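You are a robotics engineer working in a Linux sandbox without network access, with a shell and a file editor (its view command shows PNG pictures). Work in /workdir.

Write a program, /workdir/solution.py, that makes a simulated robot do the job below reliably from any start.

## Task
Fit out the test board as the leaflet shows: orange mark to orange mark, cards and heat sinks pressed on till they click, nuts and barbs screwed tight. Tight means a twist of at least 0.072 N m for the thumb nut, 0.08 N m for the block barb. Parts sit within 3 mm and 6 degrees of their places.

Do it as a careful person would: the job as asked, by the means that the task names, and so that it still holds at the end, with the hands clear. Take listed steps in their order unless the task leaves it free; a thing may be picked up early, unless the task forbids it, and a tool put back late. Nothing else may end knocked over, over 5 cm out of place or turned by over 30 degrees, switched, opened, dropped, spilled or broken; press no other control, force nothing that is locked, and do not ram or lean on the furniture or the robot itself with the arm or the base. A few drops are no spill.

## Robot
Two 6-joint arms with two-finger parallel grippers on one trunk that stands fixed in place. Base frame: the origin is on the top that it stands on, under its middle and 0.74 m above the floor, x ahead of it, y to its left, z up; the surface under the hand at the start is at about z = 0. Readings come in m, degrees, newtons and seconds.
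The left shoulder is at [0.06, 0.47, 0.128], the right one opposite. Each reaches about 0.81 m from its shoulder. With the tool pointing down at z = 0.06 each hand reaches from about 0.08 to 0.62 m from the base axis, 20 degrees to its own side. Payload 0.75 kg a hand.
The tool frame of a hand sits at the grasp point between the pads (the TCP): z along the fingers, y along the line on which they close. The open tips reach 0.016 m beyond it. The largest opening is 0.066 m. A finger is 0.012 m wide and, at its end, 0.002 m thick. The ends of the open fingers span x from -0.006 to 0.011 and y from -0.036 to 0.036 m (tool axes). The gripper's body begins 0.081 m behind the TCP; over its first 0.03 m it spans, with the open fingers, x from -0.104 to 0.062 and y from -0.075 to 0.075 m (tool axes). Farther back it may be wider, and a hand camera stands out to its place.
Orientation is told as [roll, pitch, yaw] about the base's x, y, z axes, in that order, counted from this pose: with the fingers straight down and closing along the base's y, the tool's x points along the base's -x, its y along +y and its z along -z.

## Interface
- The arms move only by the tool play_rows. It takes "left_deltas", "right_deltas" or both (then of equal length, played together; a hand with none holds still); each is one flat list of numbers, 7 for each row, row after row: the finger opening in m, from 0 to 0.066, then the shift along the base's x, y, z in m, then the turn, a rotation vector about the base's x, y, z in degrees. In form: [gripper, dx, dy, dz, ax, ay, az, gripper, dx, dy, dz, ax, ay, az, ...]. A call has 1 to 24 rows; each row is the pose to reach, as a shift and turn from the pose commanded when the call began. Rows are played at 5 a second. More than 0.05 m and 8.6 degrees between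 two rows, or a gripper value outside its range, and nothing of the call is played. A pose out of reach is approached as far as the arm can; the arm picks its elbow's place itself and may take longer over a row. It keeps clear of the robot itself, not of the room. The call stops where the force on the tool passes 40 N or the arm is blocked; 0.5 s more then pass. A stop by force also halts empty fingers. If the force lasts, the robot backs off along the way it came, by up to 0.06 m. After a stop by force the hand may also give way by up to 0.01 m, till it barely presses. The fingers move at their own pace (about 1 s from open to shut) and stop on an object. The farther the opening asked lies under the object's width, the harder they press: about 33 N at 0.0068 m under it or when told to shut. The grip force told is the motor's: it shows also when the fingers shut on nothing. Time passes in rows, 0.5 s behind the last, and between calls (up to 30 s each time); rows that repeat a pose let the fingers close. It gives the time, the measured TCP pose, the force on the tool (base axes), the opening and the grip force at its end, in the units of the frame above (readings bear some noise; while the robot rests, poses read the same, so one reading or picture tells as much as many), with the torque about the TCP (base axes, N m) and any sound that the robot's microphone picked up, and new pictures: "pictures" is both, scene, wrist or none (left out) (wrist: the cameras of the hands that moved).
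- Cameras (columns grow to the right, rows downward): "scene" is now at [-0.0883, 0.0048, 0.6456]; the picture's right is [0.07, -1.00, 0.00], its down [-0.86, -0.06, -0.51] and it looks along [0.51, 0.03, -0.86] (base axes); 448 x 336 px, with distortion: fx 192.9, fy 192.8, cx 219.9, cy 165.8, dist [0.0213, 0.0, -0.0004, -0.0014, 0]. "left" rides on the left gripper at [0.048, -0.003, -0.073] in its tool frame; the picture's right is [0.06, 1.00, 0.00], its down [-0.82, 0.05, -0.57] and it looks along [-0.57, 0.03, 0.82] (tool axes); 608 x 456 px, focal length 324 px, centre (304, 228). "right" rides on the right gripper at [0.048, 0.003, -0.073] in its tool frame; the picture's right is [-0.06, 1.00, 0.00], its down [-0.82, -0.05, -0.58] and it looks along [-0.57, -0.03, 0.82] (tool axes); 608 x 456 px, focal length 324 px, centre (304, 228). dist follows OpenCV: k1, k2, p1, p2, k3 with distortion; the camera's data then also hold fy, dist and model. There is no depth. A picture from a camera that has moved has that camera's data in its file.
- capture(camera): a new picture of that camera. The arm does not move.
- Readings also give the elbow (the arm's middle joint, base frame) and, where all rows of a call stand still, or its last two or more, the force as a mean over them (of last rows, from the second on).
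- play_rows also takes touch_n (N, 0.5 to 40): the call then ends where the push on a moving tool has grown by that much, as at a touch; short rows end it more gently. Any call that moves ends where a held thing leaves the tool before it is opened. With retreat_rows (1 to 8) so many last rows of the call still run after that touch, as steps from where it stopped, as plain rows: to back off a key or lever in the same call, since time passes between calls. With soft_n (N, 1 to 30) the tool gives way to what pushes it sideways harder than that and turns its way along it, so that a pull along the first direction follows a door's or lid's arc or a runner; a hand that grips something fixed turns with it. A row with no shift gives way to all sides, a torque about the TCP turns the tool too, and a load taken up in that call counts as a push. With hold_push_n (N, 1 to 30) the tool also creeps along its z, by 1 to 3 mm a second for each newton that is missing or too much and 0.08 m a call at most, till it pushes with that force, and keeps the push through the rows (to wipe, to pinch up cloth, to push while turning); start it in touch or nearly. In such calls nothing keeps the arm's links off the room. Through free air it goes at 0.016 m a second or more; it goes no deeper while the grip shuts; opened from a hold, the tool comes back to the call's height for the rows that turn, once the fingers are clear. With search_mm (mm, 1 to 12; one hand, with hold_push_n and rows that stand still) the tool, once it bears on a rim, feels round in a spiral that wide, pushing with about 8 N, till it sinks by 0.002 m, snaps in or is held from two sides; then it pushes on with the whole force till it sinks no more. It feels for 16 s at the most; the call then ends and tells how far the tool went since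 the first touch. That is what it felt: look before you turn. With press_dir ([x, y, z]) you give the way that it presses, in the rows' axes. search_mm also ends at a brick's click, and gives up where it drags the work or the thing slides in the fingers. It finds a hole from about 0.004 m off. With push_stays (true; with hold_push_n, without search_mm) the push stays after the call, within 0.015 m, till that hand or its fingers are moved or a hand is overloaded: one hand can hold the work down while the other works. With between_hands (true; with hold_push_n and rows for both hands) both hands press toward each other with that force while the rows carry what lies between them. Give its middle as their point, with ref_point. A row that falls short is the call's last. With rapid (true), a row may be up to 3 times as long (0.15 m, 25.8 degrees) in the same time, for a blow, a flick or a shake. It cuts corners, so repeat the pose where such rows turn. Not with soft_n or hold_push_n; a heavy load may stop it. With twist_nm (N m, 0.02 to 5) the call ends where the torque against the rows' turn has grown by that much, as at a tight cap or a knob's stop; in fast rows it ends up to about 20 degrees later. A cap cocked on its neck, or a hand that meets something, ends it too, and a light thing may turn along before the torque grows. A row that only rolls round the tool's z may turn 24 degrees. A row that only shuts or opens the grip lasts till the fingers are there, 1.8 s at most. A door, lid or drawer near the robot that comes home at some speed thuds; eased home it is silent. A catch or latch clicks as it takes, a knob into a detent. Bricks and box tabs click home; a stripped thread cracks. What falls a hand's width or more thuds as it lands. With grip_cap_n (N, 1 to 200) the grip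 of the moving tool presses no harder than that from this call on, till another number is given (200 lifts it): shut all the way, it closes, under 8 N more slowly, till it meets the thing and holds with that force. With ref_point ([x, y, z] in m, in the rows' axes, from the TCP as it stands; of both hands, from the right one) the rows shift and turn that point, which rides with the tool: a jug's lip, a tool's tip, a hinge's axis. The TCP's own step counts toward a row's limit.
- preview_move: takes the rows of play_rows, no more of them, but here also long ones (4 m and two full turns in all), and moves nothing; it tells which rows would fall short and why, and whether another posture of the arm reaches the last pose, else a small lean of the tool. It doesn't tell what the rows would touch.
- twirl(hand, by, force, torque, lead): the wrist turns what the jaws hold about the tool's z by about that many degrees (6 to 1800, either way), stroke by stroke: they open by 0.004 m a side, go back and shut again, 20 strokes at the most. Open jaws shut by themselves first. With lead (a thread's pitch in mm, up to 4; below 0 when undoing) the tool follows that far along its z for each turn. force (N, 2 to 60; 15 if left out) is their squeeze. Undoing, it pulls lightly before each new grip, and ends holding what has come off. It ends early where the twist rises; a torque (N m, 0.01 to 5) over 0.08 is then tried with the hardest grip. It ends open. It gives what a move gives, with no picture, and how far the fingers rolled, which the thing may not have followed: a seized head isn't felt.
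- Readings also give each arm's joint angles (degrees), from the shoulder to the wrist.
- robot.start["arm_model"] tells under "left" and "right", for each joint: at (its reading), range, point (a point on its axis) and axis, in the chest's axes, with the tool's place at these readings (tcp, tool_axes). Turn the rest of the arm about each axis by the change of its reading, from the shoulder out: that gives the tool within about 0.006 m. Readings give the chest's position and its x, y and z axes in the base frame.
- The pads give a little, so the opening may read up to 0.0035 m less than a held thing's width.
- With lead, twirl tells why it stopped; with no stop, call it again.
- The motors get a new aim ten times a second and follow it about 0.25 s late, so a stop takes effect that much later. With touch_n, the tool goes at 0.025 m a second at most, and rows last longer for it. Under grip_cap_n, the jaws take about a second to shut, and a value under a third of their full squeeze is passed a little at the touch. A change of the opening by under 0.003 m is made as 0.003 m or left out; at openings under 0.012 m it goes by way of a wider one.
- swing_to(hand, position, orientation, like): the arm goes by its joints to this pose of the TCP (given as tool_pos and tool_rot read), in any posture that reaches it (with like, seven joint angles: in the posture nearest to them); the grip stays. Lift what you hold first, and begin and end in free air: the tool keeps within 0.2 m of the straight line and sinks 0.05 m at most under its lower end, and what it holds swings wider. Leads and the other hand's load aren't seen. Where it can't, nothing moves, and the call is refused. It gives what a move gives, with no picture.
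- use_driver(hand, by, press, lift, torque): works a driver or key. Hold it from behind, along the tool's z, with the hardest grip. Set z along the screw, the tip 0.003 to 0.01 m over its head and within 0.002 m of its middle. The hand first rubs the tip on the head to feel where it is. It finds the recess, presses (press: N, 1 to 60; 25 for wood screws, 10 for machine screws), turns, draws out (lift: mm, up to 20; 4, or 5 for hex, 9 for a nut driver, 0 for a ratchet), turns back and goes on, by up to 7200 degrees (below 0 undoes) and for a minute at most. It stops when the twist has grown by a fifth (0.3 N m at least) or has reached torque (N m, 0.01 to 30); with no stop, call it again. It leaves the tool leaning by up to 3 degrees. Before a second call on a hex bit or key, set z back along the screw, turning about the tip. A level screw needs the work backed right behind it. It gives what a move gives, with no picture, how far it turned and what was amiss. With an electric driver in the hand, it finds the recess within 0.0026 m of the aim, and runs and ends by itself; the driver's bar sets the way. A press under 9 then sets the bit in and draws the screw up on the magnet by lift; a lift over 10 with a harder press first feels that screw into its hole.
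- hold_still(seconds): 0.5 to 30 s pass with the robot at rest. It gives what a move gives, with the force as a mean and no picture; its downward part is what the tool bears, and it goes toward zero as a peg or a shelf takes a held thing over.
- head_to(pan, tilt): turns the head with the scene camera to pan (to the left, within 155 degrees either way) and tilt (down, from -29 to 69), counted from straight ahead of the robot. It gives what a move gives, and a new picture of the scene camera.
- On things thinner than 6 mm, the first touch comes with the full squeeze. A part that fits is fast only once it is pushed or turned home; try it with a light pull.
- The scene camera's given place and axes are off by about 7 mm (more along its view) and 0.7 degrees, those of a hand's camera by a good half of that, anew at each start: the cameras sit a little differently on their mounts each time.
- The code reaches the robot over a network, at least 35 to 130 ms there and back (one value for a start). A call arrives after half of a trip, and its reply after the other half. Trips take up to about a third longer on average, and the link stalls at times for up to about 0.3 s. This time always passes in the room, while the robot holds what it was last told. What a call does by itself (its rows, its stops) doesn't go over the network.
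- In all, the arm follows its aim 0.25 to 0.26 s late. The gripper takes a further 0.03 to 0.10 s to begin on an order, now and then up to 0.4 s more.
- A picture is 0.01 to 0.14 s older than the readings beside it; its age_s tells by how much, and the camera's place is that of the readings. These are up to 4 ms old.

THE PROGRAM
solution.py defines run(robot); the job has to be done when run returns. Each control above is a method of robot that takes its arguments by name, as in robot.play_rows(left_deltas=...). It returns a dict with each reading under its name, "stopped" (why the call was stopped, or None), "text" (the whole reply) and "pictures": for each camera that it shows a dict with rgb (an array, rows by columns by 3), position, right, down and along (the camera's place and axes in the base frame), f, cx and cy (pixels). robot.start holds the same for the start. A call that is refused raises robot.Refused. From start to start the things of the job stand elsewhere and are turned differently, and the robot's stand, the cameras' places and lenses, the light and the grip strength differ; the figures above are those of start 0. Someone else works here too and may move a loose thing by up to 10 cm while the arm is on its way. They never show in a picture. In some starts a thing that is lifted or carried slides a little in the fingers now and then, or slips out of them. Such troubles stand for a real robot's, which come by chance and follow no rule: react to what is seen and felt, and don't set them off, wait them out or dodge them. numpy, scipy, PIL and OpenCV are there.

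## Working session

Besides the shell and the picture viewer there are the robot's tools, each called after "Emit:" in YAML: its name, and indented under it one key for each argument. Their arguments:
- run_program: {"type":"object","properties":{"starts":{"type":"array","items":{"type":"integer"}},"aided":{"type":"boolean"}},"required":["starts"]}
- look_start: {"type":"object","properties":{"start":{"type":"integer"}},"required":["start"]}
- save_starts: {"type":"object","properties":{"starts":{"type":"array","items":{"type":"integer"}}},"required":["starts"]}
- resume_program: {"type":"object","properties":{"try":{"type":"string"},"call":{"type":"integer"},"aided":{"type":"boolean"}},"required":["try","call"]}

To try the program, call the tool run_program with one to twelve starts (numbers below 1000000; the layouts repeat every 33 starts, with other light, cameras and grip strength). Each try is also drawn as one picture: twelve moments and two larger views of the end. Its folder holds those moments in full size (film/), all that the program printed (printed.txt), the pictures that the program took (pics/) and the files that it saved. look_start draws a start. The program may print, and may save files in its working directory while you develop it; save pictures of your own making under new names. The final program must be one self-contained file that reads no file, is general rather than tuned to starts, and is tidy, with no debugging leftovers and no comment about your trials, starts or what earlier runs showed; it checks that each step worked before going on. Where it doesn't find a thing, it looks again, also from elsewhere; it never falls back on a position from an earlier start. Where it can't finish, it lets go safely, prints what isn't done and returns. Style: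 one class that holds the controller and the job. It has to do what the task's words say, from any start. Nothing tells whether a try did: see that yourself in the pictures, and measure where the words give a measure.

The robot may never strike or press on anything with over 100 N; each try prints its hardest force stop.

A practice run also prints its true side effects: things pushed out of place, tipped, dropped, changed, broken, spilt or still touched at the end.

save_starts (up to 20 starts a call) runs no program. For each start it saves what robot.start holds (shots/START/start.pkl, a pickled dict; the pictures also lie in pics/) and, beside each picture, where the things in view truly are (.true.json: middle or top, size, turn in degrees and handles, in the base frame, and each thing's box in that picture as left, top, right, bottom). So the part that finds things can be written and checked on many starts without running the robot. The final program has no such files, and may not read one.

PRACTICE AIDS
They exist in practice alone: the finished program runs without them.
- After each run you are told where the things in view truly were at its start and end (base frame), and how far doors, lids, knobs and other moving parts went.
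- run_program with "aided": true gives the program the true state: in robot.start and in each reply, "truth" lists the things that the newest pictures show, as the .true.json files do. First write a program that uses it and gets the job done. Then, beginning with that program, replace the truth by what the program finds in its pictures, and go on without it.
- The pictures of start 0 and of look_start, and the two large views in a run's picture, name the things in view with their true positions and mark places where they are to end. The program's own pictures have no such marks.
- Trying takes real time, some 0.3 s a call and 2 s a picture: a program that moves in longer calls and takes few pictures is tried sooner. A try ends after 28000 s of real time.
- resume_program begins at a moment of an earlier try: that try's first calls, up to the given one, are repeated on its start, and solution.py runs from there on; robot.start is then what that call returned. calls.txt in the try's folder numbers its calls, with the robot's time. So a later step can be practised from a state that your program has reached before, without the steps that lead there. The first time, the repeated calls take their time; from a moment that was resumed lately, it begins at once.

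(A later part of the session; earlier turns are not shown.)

```bash
cd /workdir && cat src/70_find.py src/75_plan.py; cat dev/x_base.py dev/tools.py dev/build.py dev/p1.py; cat solution.py
```

```text
    # -------------------------------------------------------------------------- finding the parts

    def find_leaflet(self, views):
        def score(poses, fine):
            return likeness(LEAFLET, poses, views, fine)[0]

        seeds = grid(np.arange(300, 345, 5), np.arange(-80, 105, 5), np.radians([-4, -2, 0, 2, 4]))
        poses = frame(seeds * (1, 1, 0)) @ about(Z, seeds[:, 2])
        poses, values = climb(score, poses[np.argsort(-score(poses, 0))[:8]], (3, 3, 0, 0, 0, DEG), self.random)
        if values[0] > 0.3:
            self.leaflet = poses[0]

    def ground(self):
        """The height map of what a part can lie on."""
        heights = np.zeros(MAP_SHAPE, np.int16)
        for model, T in self.furniture() + self.resting():
            heap(heights, model, T)
        return cv2.erode(heights, np.ones((5, 5), np.uint8))

    def candidates(self, kind, views, poses, count, known=()):
        """The best fits to the pictures that grow out of the poses and the known ones, best first."""
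        def score(poses, fine):
            edges, tints = likeness(kind.model, poses, views, fine)
            at_home = (length(poses[:, None, :3, 3] - kind.homes[:, :3, 3]) < 7).any(1) & (poses[:, 2, 2] > 0.95)
            return edges + 0.5 * tints + 0.25 * at_home

        poses = poses[poses[:, 2, 3] < 70]
        poses = np.vstack([distinct(kind, poses, score(poses, 0), count), np.reshape(known, (-1, 4, 4))])
        if not len(poses):
            return []
        sway = min(8 / kind.radius, 0.25)
        poses, values = climb(score, poses, (2.5, 2.5, 1.5, sway / 2, sway / 2, sway), self.random, 4)
        poses, values = climb(score, poses[:count], (1.5, 1.5, 1.5, sway / 2, sway / 2, sway / 2), self.random, 5)
        return [Record(kind=kind, pose=pose, score=value) for pose, value in zip(poses, values)]

    def missing(self, kind):
        return len(kind.seats) - sum(part.kind is kind for part in self.parts)

    def forget(self, part):
        self.parts = [other for other in self.parts if other is not part]

    def unexplained(self, views, bare_board=True, ignored=None):
        """Copies of the views with all that is known masked. bare_board: nothing loose is expected on the board."""
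        fixtures, others = self.furniture()[:2], self.furniture()[2:]
        bodies = self.resting(ignored) + [(PCB, UPRIGHT)] * bare_board
        return [masked(masked(view, others, rim=8), bodies, fixtures) for view in views]

    def admit(self, part, views, sure):
        """Takes a candidate into the list of parts if it is sure, or likely and seen from near by."""
        place = part.pose[:3, 3]
        if touching(carry(part.pose, part.kind.outline), -1.5, self.resting()).any() or not self.missing(part.kind) or any(
                length(place - T[:3, 3]) < 12 for _, T in self.resting()) or any(
                kind is part.kind and length(place - blank) < 10 for kind, blank in self.blanks):
            return None
        close = sum(length(view.pose[:3, 3] - place) < 180 + part.kind.radius and unhidden(view, place[None], view.blockers)[0]
                    for view in views) > 1
        if sure or close and part.score > 0.6:
            part.seat, part.failures = None, 0
            self.parts.append(part)
            return True
        return None if close else False

    def identify(self, views, region, bare_board=True):
        """Adds the missing parts that the pictures show in the region. Gives the candidates that need a closer look."""
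        ground, views, doubtful = self.ground(), self.unexplained(views, bare_board), []
        for kind in filter(self.missing, LARGE_KINDS):
            poses = dropped(kind, poses_on_edges(kind, views, region), ground)
            for part in self.candidates(kind, views, poses, 8 + len(kind.homes), kind.homes):
                verdict = part.score > 0.4 and self.admit(part, views, part.score > 0.68)
                if verdict:
                    views = [masked(view, [(kind.model, part.pose)]) for view in views]
                elif verdict is False and part.score > 0.4:
                    doubtful.append(part)
                    break
        if doubtful or not any(map(self.missing, SMALL_KINDS)):
            return doubtful
        views, found = [masked(view, [(RACK, UPRIGHT)] * bare_board) for view in views], []
        for place, strength in list(zip(*knots_in(views, region)))[:8 + 2 * sum(map(self.missing, SMALL_KINDS))]:
            near = [view for view in views if unhidden(view, np.r_[place, 10][None], ())[0]]
            rivals = sorted((part for kind in SMALL_KINDS for part in self.candidates(
                kind, near, dropped(kind, poses_around(kind, place), ground), 3)[:1]), key=lambda part: -part.score)
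            if len(rivals) > 1:
                found.append((rivals[0].score + strength, rivals[0].score - rivals[1].score, strength, rivals[0]))
        for _, lead, strength, part in sorted(found, key=lambda entry: -entry[0]):
            if self.admit(part, views, part.score > 0.68 and lead > 0.06 and strength > 0.68) is False:
                doubtful.append(part)
        return doubtful[:sum(map(self.missing, SMALL_KINDS)) + 1]

    def look_closely(self, part, arms, near=None):
        """Two pictures of a part from near by and from different sides, by the first of the arms that gets them."""
        spot, views, heights = part.pose[:3, 3], [], self.heights(part)[0]
        for arm in arms:
            q = self.camera_at(arm, spot, 0.6, np.array([125, 165]) + part.kind.radius, 900, 150)
            q = q[within_range(arm, q, 2 * DEG) & self.is_free(arm, q, 3, 66, alone=True)]
            rays = (true_tool(arm, q) @ mount_frame(arm))[:, :3, 3] - spot
            line = spot + rays * np.linspace(0.08, 0.9, 30)[:, None, None]
            costs = (np.abs(q - (arm.q if near is None else near)).max(1) + 2 * (1 - unit(rays)[:, 2])
                     + 0.5 * np.minimum((line[..., 2] < height_at(heights, line)).sum(0), 6))
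            for _ in range(min(len(q), 5)):
                best = np.argmin(costs)
                views += filter(None, [self.visit(arm, q[best])])
                if len(views) > 1:
                    return views
                costs += 8 * np.maximum(0.6 - length(unit(rays) - unit(rays[best])), 0)
        return views

    def nearest_arms(self, place):
        return sorted(self.free_arms(), key=lambda arm: length(arm.shoulder[:2, 3] - place[:2]))

    def take_stock(self, views, region, bare_board=True):
        """Looks over the region, and closer where in doubt, till no part is missing. Tells whether that came about."""
        self.survey(views, region, 2)
        for _ in range(4):
            doubtful = self.identify(views, region, bare_board)
            if not any(map(self.missing, KINDS)) or not doubtful:
                break
            for part in doubtful:
                views += self.look_closely(part, self.nearest_arms(part.pose[:3, 3]))
        return not any(map(self.missing, KINDS))

    def sights_of(self, part, views):
        """The part in each picture, with all that may hide it."""
        bodies = [(model, T) for model, T in self.resting(part)
                  if length(T[:3, 3] - part.pose[:3, 3]) < 60 + part.kind.radius + length(model.corners).max()]
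        return [(part.kind.model, view, view.blockers + bodies + self.furniture()[:2]) for view in views]

    def examine(self, part, arms, near=None):
        """Finds a part's exact pose in new pictures from near by. Tells whether it is still there."""
        kind, part.views = part.kind, self.look_closely(part, arms, near)
        views, place = self.unexplained(part.views, False, part), part.pose[:2, 3]
        self.forget(part)
        ground = self.ground()
        poses = poses_on_edges(kind, views, place + [[-24], [24]], 6000) if kind.folds else poses_around(kind, place)
        found = self.candidates(kind, views, dropped(kind, poses, ground), 6, part.pose)
        fits = [(*fit_edges(self.sights_of(part, views), levelled(kind, option.pose)[0], doubt_of(2, 200 / kind.radius)),
                 option.score) for option in found if option.score > max(found[0].score - 0.08, 0.55)]
        if not fits:
            return False
        part.seen, _, part.share, part.score = max(fits, key=lambda fit: fit[2] + 0.5 * fit[3])
        part.seen, straight = levelled(kind, part.seen)
        if straight is not None:
            part.seen, _, part.share = fit_edges(self.sights_of(part, views), straight, doubt_of(2, (0.6, 0.6, 5)))
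        part.pose = dropped(kind, part.seen[None], ground)[0]
        if abs(part.pose[2, 3] - part.seen[2, 3]) > 3 or straight is None:
            part.pose = part.seen
        self.parts.append(part)
        return True

    # -------------------------------------------------------------------------- choosing grasps

    def reach_costs(self, arm, tools, widths, part, rise):
        """What it costs to have the hand at each of the tool frames around the part; infinite where it can't.

        The hand must also get to stand back from there, and to rise by that much."""
        shape, tools = tools.shape[:-2], tools.reshape(-1, 4, 4)
        widths, q = np.broadcast_to(widths, shape).ravel(), joints_for(arm, tools)
        rows = np.flatnonzero(within_range(arm, q, 2 * DEG) & (carry(tools, PALM.corners)[..., 2].min(1) > 5))
        for away in (backed(tools, STAND_OFF), raised(tools, rise)):
            rows = rows[within_range(arm, joints_for(arm, away[rows]), 1.5 * DEG)] if len(rows) else rows
        costs = np.full(len(q), np.inf)
        for width in np.unique(widths[rows]):
            own = rows[widths[rows] == width]
            for play, cost in ((PLAY[0], 0.6), (PLAY[1], 0.0)):
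                own = own[self.is_free(arm, q[own], 0, min(width + play, 66), part, alone=True)]
                costs[own] = cost
        slack = np.abs(q[:, None] - JOINT_RANGE[arm.name]).min(1) / np.radians([15, 15, 25, 20, 15, 40])
        return (costs + 0.4 * (np.maximum(1 - slack, 0) ** 2).sum(1)).reshape(shape)

    def grasp_costs(self, part, poses, rise):
        """The costs of all grasps at each of the part's poses (arms x poses x grasps)."""
        kind = part.kind
        return kind.cost + np.array([self.reach_costs(arm, poses[:, None] @ kind.grasps, kind.width, part, rise)
                                     for arm in self.arms])

    def free_seats(self, kind):
        taken = [part.seat for part in self.parts if part.kind is kind]
        return [seat for seat in range(len(kind.seats)) if seat not in taken]

    def table_places(self, part, count):
        """Poses in which the part can be put down on the bare table, half of them within reach of both arms."""
        kind, heights = part.kind, self.heights(part)[0]
        room = cv2.distanceTransform(np.uint8(heights <= heights.min()), cv2.DIST_L2, 3)
        spots = np.c_[self.random.uniform(*TABLE, (20000, 2)), np.zeros(20000)]
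        spots = spots[room.take(cell_of(spots)) > kind.radius + 12]
        shared = np.max([length(spots - arm.shoulder[:3, 3]) for arm in self.arms], 0)
        spots = np.vstack([spots[np.argsort(shared)[:6 * count:12]], spots[length(spots) < 420][:count // 2]])
        rests = kind.rests[self.random.choice(len(kind.rests), len(spots)) * (self.random.random(len(spots)) < 0.4)]
        poses = frame(spots) @ about(Z, self.random.uniform(0, 2 * np.pi, len(spots))) @ rests
        return raised(poses, -carry(poses, kind.model.corners)[..., 2:].min(1))

    def meeting_places(self, count):
        """Poses in the air between the arms at which one can hand a part to the other."""
        spots = carry(self.base, self.random.uniform((190, -70, 170), (400, 70, 330), (count, 3)))
        return frame(spots, Rotation.from_quat(self.random.normal(size=(count, 4))).as_matrix())

    def hands_agree(self, kind, first, width):
        """Which of a kind's grasps leave room for another hand that holds the part with the first."""
        bodies = hand_bodies(first, width + PLAY[1])
        points = np.array([hand_points(width + PLAY[1])[0] for width in kind.width])
        places = points @ np.swapaxes(kind.grasps[:, :3, :3], 1, 2) + kind.grasps[:, None, :3, 3]
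        return ~touching(places, 6 + 6 * (points[..., 2] < -40), bodies).any(1)

    def plan(self, part, thorough):
        """What it costs to get the part fitted from each grasp of each arm, and from each stop on the way."""
        kind = part.kind
        seats = (kind.seats[self.free_seats(kind), None] @ spins_of(kind)[:kind.folds or 1]).reshape(-1, 4, 4)
        final = np.where(kind.fits, self.grasp_costs(part, seats, kind.entry + 25).min(1), np.inf)
        plan = Record(held=final, final=final, table=np.zeros((0, 4, 4)), air=np.zeros((0, 4, 4)))
        if not thorough:
            return plan
        plan.table = self.table_places(part, 160)
        on_table = self.grasp_costs(part, plan.table, LIFT)
        if kind.radius > 50:
            plan.air = self.meeting_places(900)
            in_air = self.grasp_costs(part, plan.air, 0)
            clash = np.where([self.hands_agree(kind, *grasp) for grasp in zip(kind.grasps, kind.width)], 0, np.inf)
        for _ in range(3):
            plan.from_table = STOP_COST + (on_table + plan.held[:, None]).min((0, 2))
            held = (on_table + plan.from_table[:, None]).min(1)
            if len(plan.air):
                plan.from_air = STOP_COST + in_air + plan.held[:, None]
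                onward = np.array([(plan.from_air[::-1] + row).min(2) for row in clash]).transpose(1, 2, 0)
                held = np.minimum(held, (in_air + onward).min(1))
            plan.held = np.minimum(final, held)
        return plan

    def choose_grasp(self, part, plan):
        """The cost, the arm and the number of the best grasp of a resting part."""
        costs = self.grasp_costs(part, part.pose[None], LIFT)[:, 0] + plan.held
        costs += self.random.uniform(0, 0.02 + 0.5 * part.failures, costs.shape)
        side, grasp = np.unravel_index(np.argmin(costs), costs.shape)
        return costs[side, grasp], self.arms[side], grasp
import sys,time,pickle,os; sys.path.insert(0,'/workdir/dev')
from job import *
np.set_printoptions(precision=2,suppress=True,linewidth=190)
def plain(bodies):
    names={id(m):n for n,m in dict(F1=FINGERS[1],F0=FINGERS[-1],PALM=PALM,FORE=FORE,UPPER=UPPER).items()}; names.update({id(k.model):k.name for k in KINDS})
    return [(names[id(m)],T) for m,T in bodies]
class Logged(Job):
    def __init__(s,robot):
        sys.stdout=open('out.txt','w',buffering=1); os.makedirs('w',exist_ok=True)
        s.n=0; s.tag=''; s.things={}; s.moves=[]; s.views=[]; s.t0=time.time(); super().__init__(robot); s.note(robot.start)
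    def note(s,r):
        s.truth=r.get('truth') or []
        for t in s.truth:
            c=np.array(t['centre'])*1000
            for k in list(s.things):
                if k[0]==t['name'] and length(c-k[1:])<5: del s.things[k]
            s.things[(t['name'],*c)]=t
    def call(s,control,**a):
        r=super().call(control,**a); s.n+=1; s.note(r)
        extra=[l for l in r['text'].split('\n') if l and not l.startswith(('t:','left_','right_','chest','head pan','left joints','right joints','truth'))]
        if control not in('capture','head_to') and extra: print(' ',s.n,control,r.get('t'),'|'.join(extra)[:500])
        return r
    def play(s,arm,rows,opening=None,**o):
        q0,l0=arm.q,arm.lag; ok=super().play(arm,rows,opening,**o); s.moves.append((s.n,arm.name,q0,l0,np.array(rows),arm.q,arm.lag,arm.force,ok,o)); return ok
    def shoot(s,cam):
        v=super().shoot(cam); v.n=s.n; cv2.imwrite('w/%03d.png'%s.n,v.rgb[:,:,::-1]); return v
    def place_view(s,v):
        v=super().place_view(v)
        if not hasattr(v,'tag'): v.tag,v.truth=s.tag,s.truth
        pickle.dump(dict(n=v.n,tag=v.tag,arm=v.arm.name,q=v.q,pose=v.pose,tool=v.tool,width=v.width,f=v.f,fix=v.fix,truth=v.truth,blockers=plain(v.blockers),cover=plain(v.cover)),open('w/%03d.pkl'%v.n,'wb'))
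        return v
    def save(s,name='state.pkl'):
        ix=lambda p:None if p is None else [i for i,q in enumerate(s.parts) if q is p][0]
        pickle.dump(dict(arms=[{**vars(a),'load':ix(a.load)} for a in s.arms],base=s.base,moves=s.moves,things=s.things,leaflet=s.leaflet,
            parts=[{**{k:v for k,v in vars(p).items() if k!='views'},'kind':p.kind.name} for p in s.parts]),open(name,'wb'))
        print('saved',name,s.n,'calls',round(time.time()-s.t0),'s real',round(time.process_time(),1),'s cpu')
import sys,time,pickle,os,glob; sys.path.insert(0,'/workdir/dev')
from job import *
np.set_printoptions(precision=2,suppress=True,linewidth=190)
MODELS=dict(F1=FINGERS[1],F0=FINGERS[-1],PALM=PALM,FORE=FORE,UPPER=UPPER,**{k.name:k.model for k in KINDS}); KIND={k.name:k for k in KINDS}
def load(run,tag=None,ns=None,state='state.pkl'):
    d=glob.glob(f'/workdir/runs/{run}')[0]; st=pickle.load(open(d+'/'+state,'rb')); arms={a['name']:Record(**a) for a in st['arms']}; V=[]
    for f in sorted(glob.glob(d+'/w/*.pkl'),key=lambda f:int(os.path.basename(f)[:-4])):
        if ns is not None and int(os.path.basename(f)[:-4]) not in ns: continue
        m=pickle.load(open(f,'rb'))
        if tag is not None and m['tag'] not in ([tag] if isinstance(tag,str) else tag): continue
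        v=Record(**m); v.rgb=cv2.imread(f[:-3]+'png')[:,:,::-1].copy(); v.centre=np.array([303.5,227.5]); v.arm=arms[m['arm']]; v.run=run
        v.blockers=[(MODELS[n],T) for n,T in v.blockers]; v.cover=[(MODELS[n],T) for n,T in v.cover]
        V.append(v)
    st=Record(**st); st.arms=list(arms.values()); st.dir=d
    st.shift=np.r_[np.round((st.base[:2,3]-(-303,-25))/50)*50+(-303,-25),0]
    return V,st
def truth(st):
    return [(k[0],np.array(k[1:])+st.shift,t.get('yaw',t.get('turn')),t) for k,t in st.things.items()]
def dummy(st):
    j=Job.__new__(Job); j.random=np.random.default_rng(0); j.arms=st.arms; j.base=st.base; j.parts=[]; j.leaflet=st.leaflet; j.maps={}
    for a in j.arms: a.load=None
    j.furnish(); return j
def vis(model,T,v,others=()):
    E=model.edges; eye=(invert(T)@v.pose)[:3,3]; d=unit(eye-E[:,:3]); a,b=(d*E[:,6:9]).sum(1),(d*E[:,9:12]).sum(1)
    k=np.nonzero(np.where(E[:,12]>0,a*b<0,np.maximum(a,b)>0.1))[0]
    return k[~hidden_by(model,eye,E[k,:3])]
def crop(v,items,centre,half,size=380,gamma=0.8,upright=True):
    """virtual camera aimed at centre, showing +-half mm, z up; items=[(model,T)]"""
    c=np.array(centre,float); d=c-v.pose[:3,3]; P=facing(d,-Z if abs(unit(d)[2])<0.97 else -X,v.pose[:3,3]); f=size/2/half*length(d)
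    w=Record(pose=P,f=f,centre=np.array([size/2,size/2])); K=lambda u:np.array([[u.f,0,u.centre[0]],[0,u.f,u.centre[1]],[0,0,1]])
    im=cv2.warpPerspective(v.rgb,K(v)@v.pose[:3,:3].T@P[:3,:3]@np.linalg.inv(K(w)),(size,size),flags=cv2.INTER_CUBIC|cv2.WARP_INVERSE_MAP)
    im=(255*(im/255.)**gamma).astype(np.uint8)
    for m,T,*col in items:
        k=vis(m,T,v)
        for p in project(w,carry(T,m.edges[k,:3]))[0]:
            if np.abs(p).max()<1e4: cv2.circle(im,(int(p[0]*4),int(p[1]*4)),4,col[0] if col else (255,0,255),-1,cv2.LINE_AA,2)
    cv2.putText(im,str(getattr(v,'n','')),(2,12),0,0.4,(255,255,0),1); return im
def ortho(v,T,xr,yr,z,res=0.15,gamma=0.8,tick=10):
    """plane z of frame T; image x = T.x to the right, image y = T.y up"""
    w=Record(pose=invert(T)@v.pose,f=v.f,centre=v.centre); sh=(int((xr[1]-xr[0])/res),int((yr[1]-yr[0])/res))
    im=from_above(w,v.rgb,(xr[0],yr[0]),sh,res,z); im=np.ascontiguousarray((255*(im/255.)**gamma).astype(np.uint8).transpose(1,0,2)[::-1])
    return ticks(im,xr,yr,res,tick)
def ticks(im,xr,yr,res,tick):
    for x in np.arange(np.ceil(xr[0]/tick)*tick,xr[1],tick):
        for y in np.arange(np.ceil(yr[0]/tick)*tick,yr[1],tick):
            p=(int((x-xr[0])/res),int(im.shape[0]-1-(y-yr[0])/res)); cv2.drawMarker(im,p,(255,0,255) if x==0 or y==0 else (0,255,255),cv2.MARKER_CROSS,5,1)
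            if y-tick<yr[0]: cv2.putText(im,'%d'%x,(p[0]-8,im.shape[0]-3),0,0.33,(255,0,0),1)
            if x-tick<xr[0]: cv2.putText(im,'%d'%y,(0,p[1]+3),0,0.33,(255,0,0),1)
    return im
def sheet(ims,cols,out='a'):
    H=max(i.shape[0] for i in ims);W=max(i.shape[1] for i in ims); ims=[np.pad(i,((0,H-i.shape[0]),(0,W-i.shape[1]),(0,0))) for i in ims]
    while len(ims)%cols: ims.append(np.zeros_like(ims[0]))
    cv2.imwrite(f'/workdir/v/{out}.png',np.vstack([np.hstack(ims[k:k+cols]) for k in range(0,len(ims),cols)])[:,:,::-1])
def flow(ims,width,out='a'):
    rows=[[]]
    for i in ims:
        if rows[-1] and sum(j.shape[1] for j in rows[-1])+i.shape[1]>width: rows.append([])
        rows[-1].append(i)
    R=[]
    for r in rows:
        H=max(i.shape[0] for i in r); a=np.hstack([np.pad(i,((0,H-i.shape[0]),(0,0),(0,0))) for i in r]); R.append(np.pad(a,((0,0),(0,max(0,width-a.shape[1])),(0,0))))
    cv2.imwrite(f'/workdir/v/{out}.png',np.vstack(R)[:,:,::-1])
def thing(st,name,near=None):
    c=[(carry(st.base,np.array([k[1:]]))[0],t) for k,t in st.things.items() if k[0]==name]
    return min(c,key=lambda c:length(c[0]-near)) if near is not None else c[0]
def aim(V):
    """point where the views' aim rays meet"""
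    A=np.zeros((3,3));b=np.zeros(3)
    for v in V: r=v.pose[:3,:3]@unit((0,110-228,324)); M=np.eye(3)-np.outer(r,r); A+=M; b+=M@v.pose[:3,3]
    return np.linalg.solve(A,b)
def share(model,T,V,blockers=(),w=0.6):
    a=b=0
    for v in V:
        P,px,n,s=edges_in_view(model,T,v,blockers(v) if callable(blockers) else blockers)
        if len(P):
            o,st=edge_profiles(v,px,n,3); a+=s@(st*np.exp(-0.5*(o/w)**2)).max(1); b+=s.sum()
    return a/max(b,1)
def fingermask(v):
    return []
def dims(make,P,sets,free=None,rounds=3,span=1.2,doubt=None,step=1.5,blockers=()):
    """sets=[[T,views]]; coordinate search on the edge share"""
    P=dict(P)
    for r in range(rounds):
        m=build(make(Record(**P)),step)
        if doubt is not None:
            for s in sets: s[0]=fit_edges([(m,v,blockers(v) if callable(blockers) else blockers) for v in s[1]],s[0],doubt,reaches=(6,3,2) if r==0 else (2,2))[0]
        for k in (free or P):
            xs=P[k]+np.linspace(-1,1,7)*span*0.55**r
            sc=[np.mean([share(m,s[0],s[1],blockers,0.9 if r==0 else 0.6) for s in sets]) for m in (build(make(Record(**{**P,k:x})),step) for x in xs)]
            i=int(np.argmax(sc)); x=xs[i]
            if 0<i<6: x+=(xs[1]-xs[0])*(sc[i+1]-sc[i-1])/(4*sc[i]-2*sc[i+1]-2*sc[i-1]+1e-12)
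            P[k]=round(float(x),2)
    m=build(make(Record(**P)),step); print(P,'share',[round(share(m,s[0],s[1],blockers),2) for s in sets]); return P,m
import glob,sys
src=''.join(open(f).read() for f in sorted(glob.glob('/workdir/src/[0-9]*.py')))
open('/workdir/dev/job.py','w').write(src)
print(len(src.split('\n')),'lines')
import sys; sys.path.insert(0,'/workdir/dev')
t0=__import__('time').process_time()
from tools import *
print('import',time.process_time()-t0,[(k.name[:6],len(k.grasps),k.fits.sum()) for k in KINDS]) if len(sys.argv)>2 else 0
for r in sys.argv[1:]:
    V,st=load(r); j=dummy(st); j.blanks=[]; j.find_leaflet(V); j.furnish(); D=j.identify(V,TABLE)
    for p in D:
        if p.kind.radius>50 or 1: j.admit(p,V,True)
    j.identify(V,TABLE)
    print(r,st.shift,len(j.parts),'doubtful',len(D))
    for k in KINDS:
        for p in [p for p in j.parts if p.kind is k]:
            a,b=levelled(k,p.pose); p.pose=a if b is None else dropped(k,b[None],dummy(st).ground())[0] if k.name!='memory stick' else b; p.failures=0
            t=time.process_time(); pl=j.plan(p,False); c,arm,g=j.choose_grasp(p,pl); th=c>STOP_COST
            if th: pl=j.plan(p,True); c,arm,g=j.choose_grasp(p,pl)
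            if c>1.2: print('  %-16s %s %.1f %s lean %.0f w %.0f %s %.1fs'%(k.name,p.pose[:3,3].round(),c,arm.name,np.degrees(np.arccos(-(p.pose@k.grasps[g])[2,2])),k.width[g],'thorough' if th else '',time.process_time()-t), 'final',pl.final.min(1))
            p.seat=j.free_seats(k)[0]; p.pose=k.seats[p.seat]
import sys; sys.path.insert(0,'/workdir/dev')
from x_base import *
import traceback
class J(Logged):
    def find_fingers(s,arm):
        e=arm.errors.copy(); T,sh=super().find_fingers(arm); g=gap(T,UPRIGHT); print('fingers',arm.name,g[:3],g[3:]/DEG,round(sh,2),'hand',arm.errors[16],'mount',arm.errors[17:20])
def run(robot):
    j=J(robot)
    try:
        j.find_board(); print('base',j.base[:3,3]); views=[]; j.tag='cal'
        for a in sorted(j.arms,key=lambda a:length(a.shoulder[:2,3])):
            j.furnish(75,30); views+=j.calibrate(a); print(a.name,j.n,len(views),a.errors[:10]/DEG,'base',j.base[:3,3],time.process_time())
        j.furnish(75); j.tag='survey'; views=[j.place_view(v) for v in views]
        spots,counts=j.survey(views,grid(*[np.arange(a,b,22) for a,b in TABLE.T]),2); print(len(views),np.bincount(counts.astype(int)),j.n)
        for v in views: j.place_view(v)
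        pickle.dump((spots,counts),open('counts.pkl','wb'))
    except Exception: print(traceback.format_exc())
    finally: j.save()
```

View /workdir/start0/pics/000_scene.png

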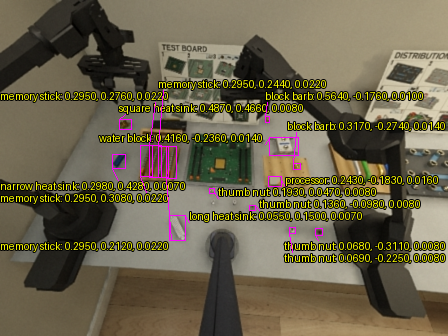

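```bash
cd /workdir && ls runs | tail -30; ls runs/013_start5 | head; head -c 1500 runs/013_start5/calls.txt; echo; head -30 runs/013_start5/out.txt; ls shots | head -50; cat shots/0/pics/*scene.true.json 2>/dev/null | head -c 3000; df -h /workdir | tail -1
```

```text
002_start1
004_start0
005_start0
006_start0
006_start7
007_start0
008_start0
009_start0
009_start13
009_start20
010_start0
010_start13
011_start0
011_start33
011_start4
012_start0
012_start23
012_start9
013_start13
013_start16
013_start20
013_start26
013_start3
013_start30
013_start4
013_start5
calls.txt
counts.pkl
film
film.png
out.txt
pics
printed.txt
solution.py
state.pkl
w
1 2.6 s play_rows
2 5.0 s play_rows
3 6.2 s head_to
4 6.4 s capture
5 9.8 s play_rows
6 9.9 s capture
7 14.4 s play_rows
8 14.5 s capture
9 17.3 s play_rows
10 17.4 s capture
11 21.4 s play_rows
12 21.5 s capture
13 23.8 s play_rows
14 23.9 s capture
15 25.8 s play_rows
16 25.9 s capture
17 27.4 s play_rows
18 27.5 s capture
19 30.4 s play_rows
20 30.5 s capture
21 33.6 s play_rows
22 35.6 s play_rows
23 35.7 s capture
24 37.4 s play_rows
25 37.5 s capture
26 39.3 s play_rows
27 39.4 s capture
28 42.6 s play_rows
29 42.7 s capture
30 47.1 s play_rows
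31 47.2 s capture
32 51.4 s play_rows
33 51.5 s capture
34 54.6 s play_rows
35 54.8 s capture
36 57.4 s play_rows
37 57.5 s capture
38 59.9 s play_rows
39 60.0 s capture
40 62.3 s play_rows
41 62.4 s capture
42 65.3 s play_rows
43 65.4 s capture
44 68.5 s play_rows
45 70.5 s play_rows
46 70.6 s capture
47 72.5 s play_rows
48 72.6 s capture
49 74.4 s play_rows
50 74.6 s capture
51 77.0 s play_rows
52 77.1 s capture
53 79.3 s play_rows
54 79.5 s capture
55 81.7 s play_rows
56 81.8 s capture
57 84.5 s play_rows
58 84.6 s capture
59 87.7 s play_rows
60 87.8 s capture
61 91.0 s play_rows
62 91.2 s capture
63 94.4 s play_rows
64 94.6 s capture
65 97.0 s play_rows
66 97.1 s capture
67 100.4 s play_rows
68 100.5 s capture
69 103.2 s play_rows
70 103.3 s capture
71 106.3 s play_rows
72 106.5 s capture
73 109.7 s play_rows
74 112.2 s play_rows
75 112.3 s capture
76 115.2 s play_rows
77 115.3 s capture
78 118.1 s play_rows
79 118.2 s captur
base [-304.15   20.77    0.  ]
fingers right [ 0.28  0.14 -0.23] [ 0.15 -0.2   0.04] 0.61 hand -0.35760205307631326 mount [ 3.11 -0.29 -1.34]
right 27 8 [ 0.27 -0.07  0.18 -0.7   0.65 -0.7  -0.01 -0.08  0.04  0.05] base [-300.66   24.69    0.  ] 2.93866675
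fingers left [ 0.12 -0.06 -0.21] [0.23 0.14 0.02] 0.61 hand 0.6230131489249058 mount [-3.57  3.89  7.42]
left 50 16 [ 2.33 -0.18 -0.14 -7.13  1.74  1.35  0.05  0.06 -0.05 -0.1 ] base [-297.04   30.31    0.  ] 3.729664995
36 [  8  74 398 515 253  75  37  31  20  11   1   1   1] 92
saved state.pkl 92 calls 212 s real 4.5 s cpu
0
1
10
11
12
13
14
15
16
17
18
19
2
20
21
22
23
24
25
26
27
28
29
3
30
31
32
33
34
4
5
6
7
8
9
{"time_s": 0.0, "things": [{"name": "processor", "centre": [0.243, -0.183, 0.016], "size": [0.038, 0.045, 0.004], "yaw": 0.0, "tilt": 0, "foot_top_z": [0.014, 0.018], "box": [268, 176, 281, 186]}, {"name": "water block", "centre": [0.416, -0.236, 0.014], "size": [0.094, 0.102, 0.028], "yaw": -174.0, "tilt": 0, "foot_top_z": [0.0, 0.028], "box": [269, 137, 298, 155]}, {"name": "mounting spring", "centre": [0.43, -0.151, 0.009], "size": [0.012, 0.012, 0.018], "yaw": -143.0, "tilt": 0, "foot_top_z": [0.0, 0.018]}, {"name": "narrow heat sink", "centre": [0.298, 0.428, 0.007], "size": [0.069, 0.014, 0.02], "yaw": 167.0, "tilt": 90, "foot_top_z": [0.0, 0.014], "box": [112, 154, 125, 168]}, {"name": "long heat sink", "centre": [0.055, 0.15, 0.007], "size": [0.091, 0.022, 0.013], "yaw": 35.0, "tilt": 0, "foot_top_z": [0.0, 0.013], "box": [169, 215, 185, 240]}, {"name": "square heat sink", "centre": [0.487, 0.466, 0.008], "size": [0.053, 0.032, 0.015], "yaw": -48.0, "tilt": 0, "foot_top_z": [0.0, 0.015], "box": [119, 119, 131, 129]}, {"name": "thumb nut", "centre": [0.193, 0.047, 0.008], "size": [0.018, 0.018, 0.016], "yaw": 87.0, "tilt": 90, "foot_top_z": [-0.003, 0.02], "box": [209, 188, 214, 193]}, {"name": "thumb nut", "centre": [0.136, -0.098, 0.008], "size": [0.018, 0.018, 0.016], "yaw": 3.0, "tilt": 0, "foot_top_z": [0.0, 0.016], "box": [249, 205, 255, 210]},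 {"name": "thumb nut", "centre": [0.068, -0.311, 0.008], "size": [0.018, 0.018, 0.016], "yaw": -9.0, "tilt": 0, "foot_top_z": [0.0, 0.016], "box": [315, 228, 322, 235]}, {"name": "thumb nut", "centre": [0.069, -0.225, 0.008], "size": [0.018, 0.018, 0.016], "yaw": 89.0, "tilt": 0, "foot_top_z": [0.0, 0.016], "box": [289, 227, 295, 233]}, {"name": "block barb", "centre": [0.317, -0.274, 0.014], "size": [0.02, 0.02, 0.029], "yaw": -47.0, "tilt": 90, "foot_top_z": [0.004, 0.024], "box": [293, 163, 300, 169]}, {"name": "block barb", "centre": [0.564, -0.176, 0.01], "size": [0.02, 0.02, 0.029], "yaw": 1.0, "tilt": 90, "foot_top_z": [0.0, 0.02], "box": [265, 116, 269, 122]}, {"name": "memory stick", "centre": [0.295, 0.308, 0.022], "size": [0.007, 0.133, 0.036], "yaw": -90.0, "tilt": 0, "foot_top_z": [0.004, 0.04], "box": [140, 145, 152, 176]}, {"name": "memory stick", "centre": [0.295, 0.276, 0.022], "size": [0.007, 0.133, 0.036], "yaw": -90.0, "tilt": 0, "foot_top_z": [0.004, 0.04], "box": [149, 145, 161, 177]}, {"name": "memory stick", "centre": [0.295, 0.244, 0.022], "size": [0.007, 0.133, 0.036], "yaw": 90.0, "tilt": 0, "foot_top_z": [0.004, 0.04], "box": [158, 146, 168, 177]}, {"name": "memory stick", "centre": [0.295, 0.212, 0.022], "size": [0.007, 0.133, 0.036], "yaw": -90.0, "tilt": 0, "foot_top_z": [0.004, 0.04], "box": [166, 146, 176, 178]}]}/dev/vda        252G  2.9G   79G   4% /
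```

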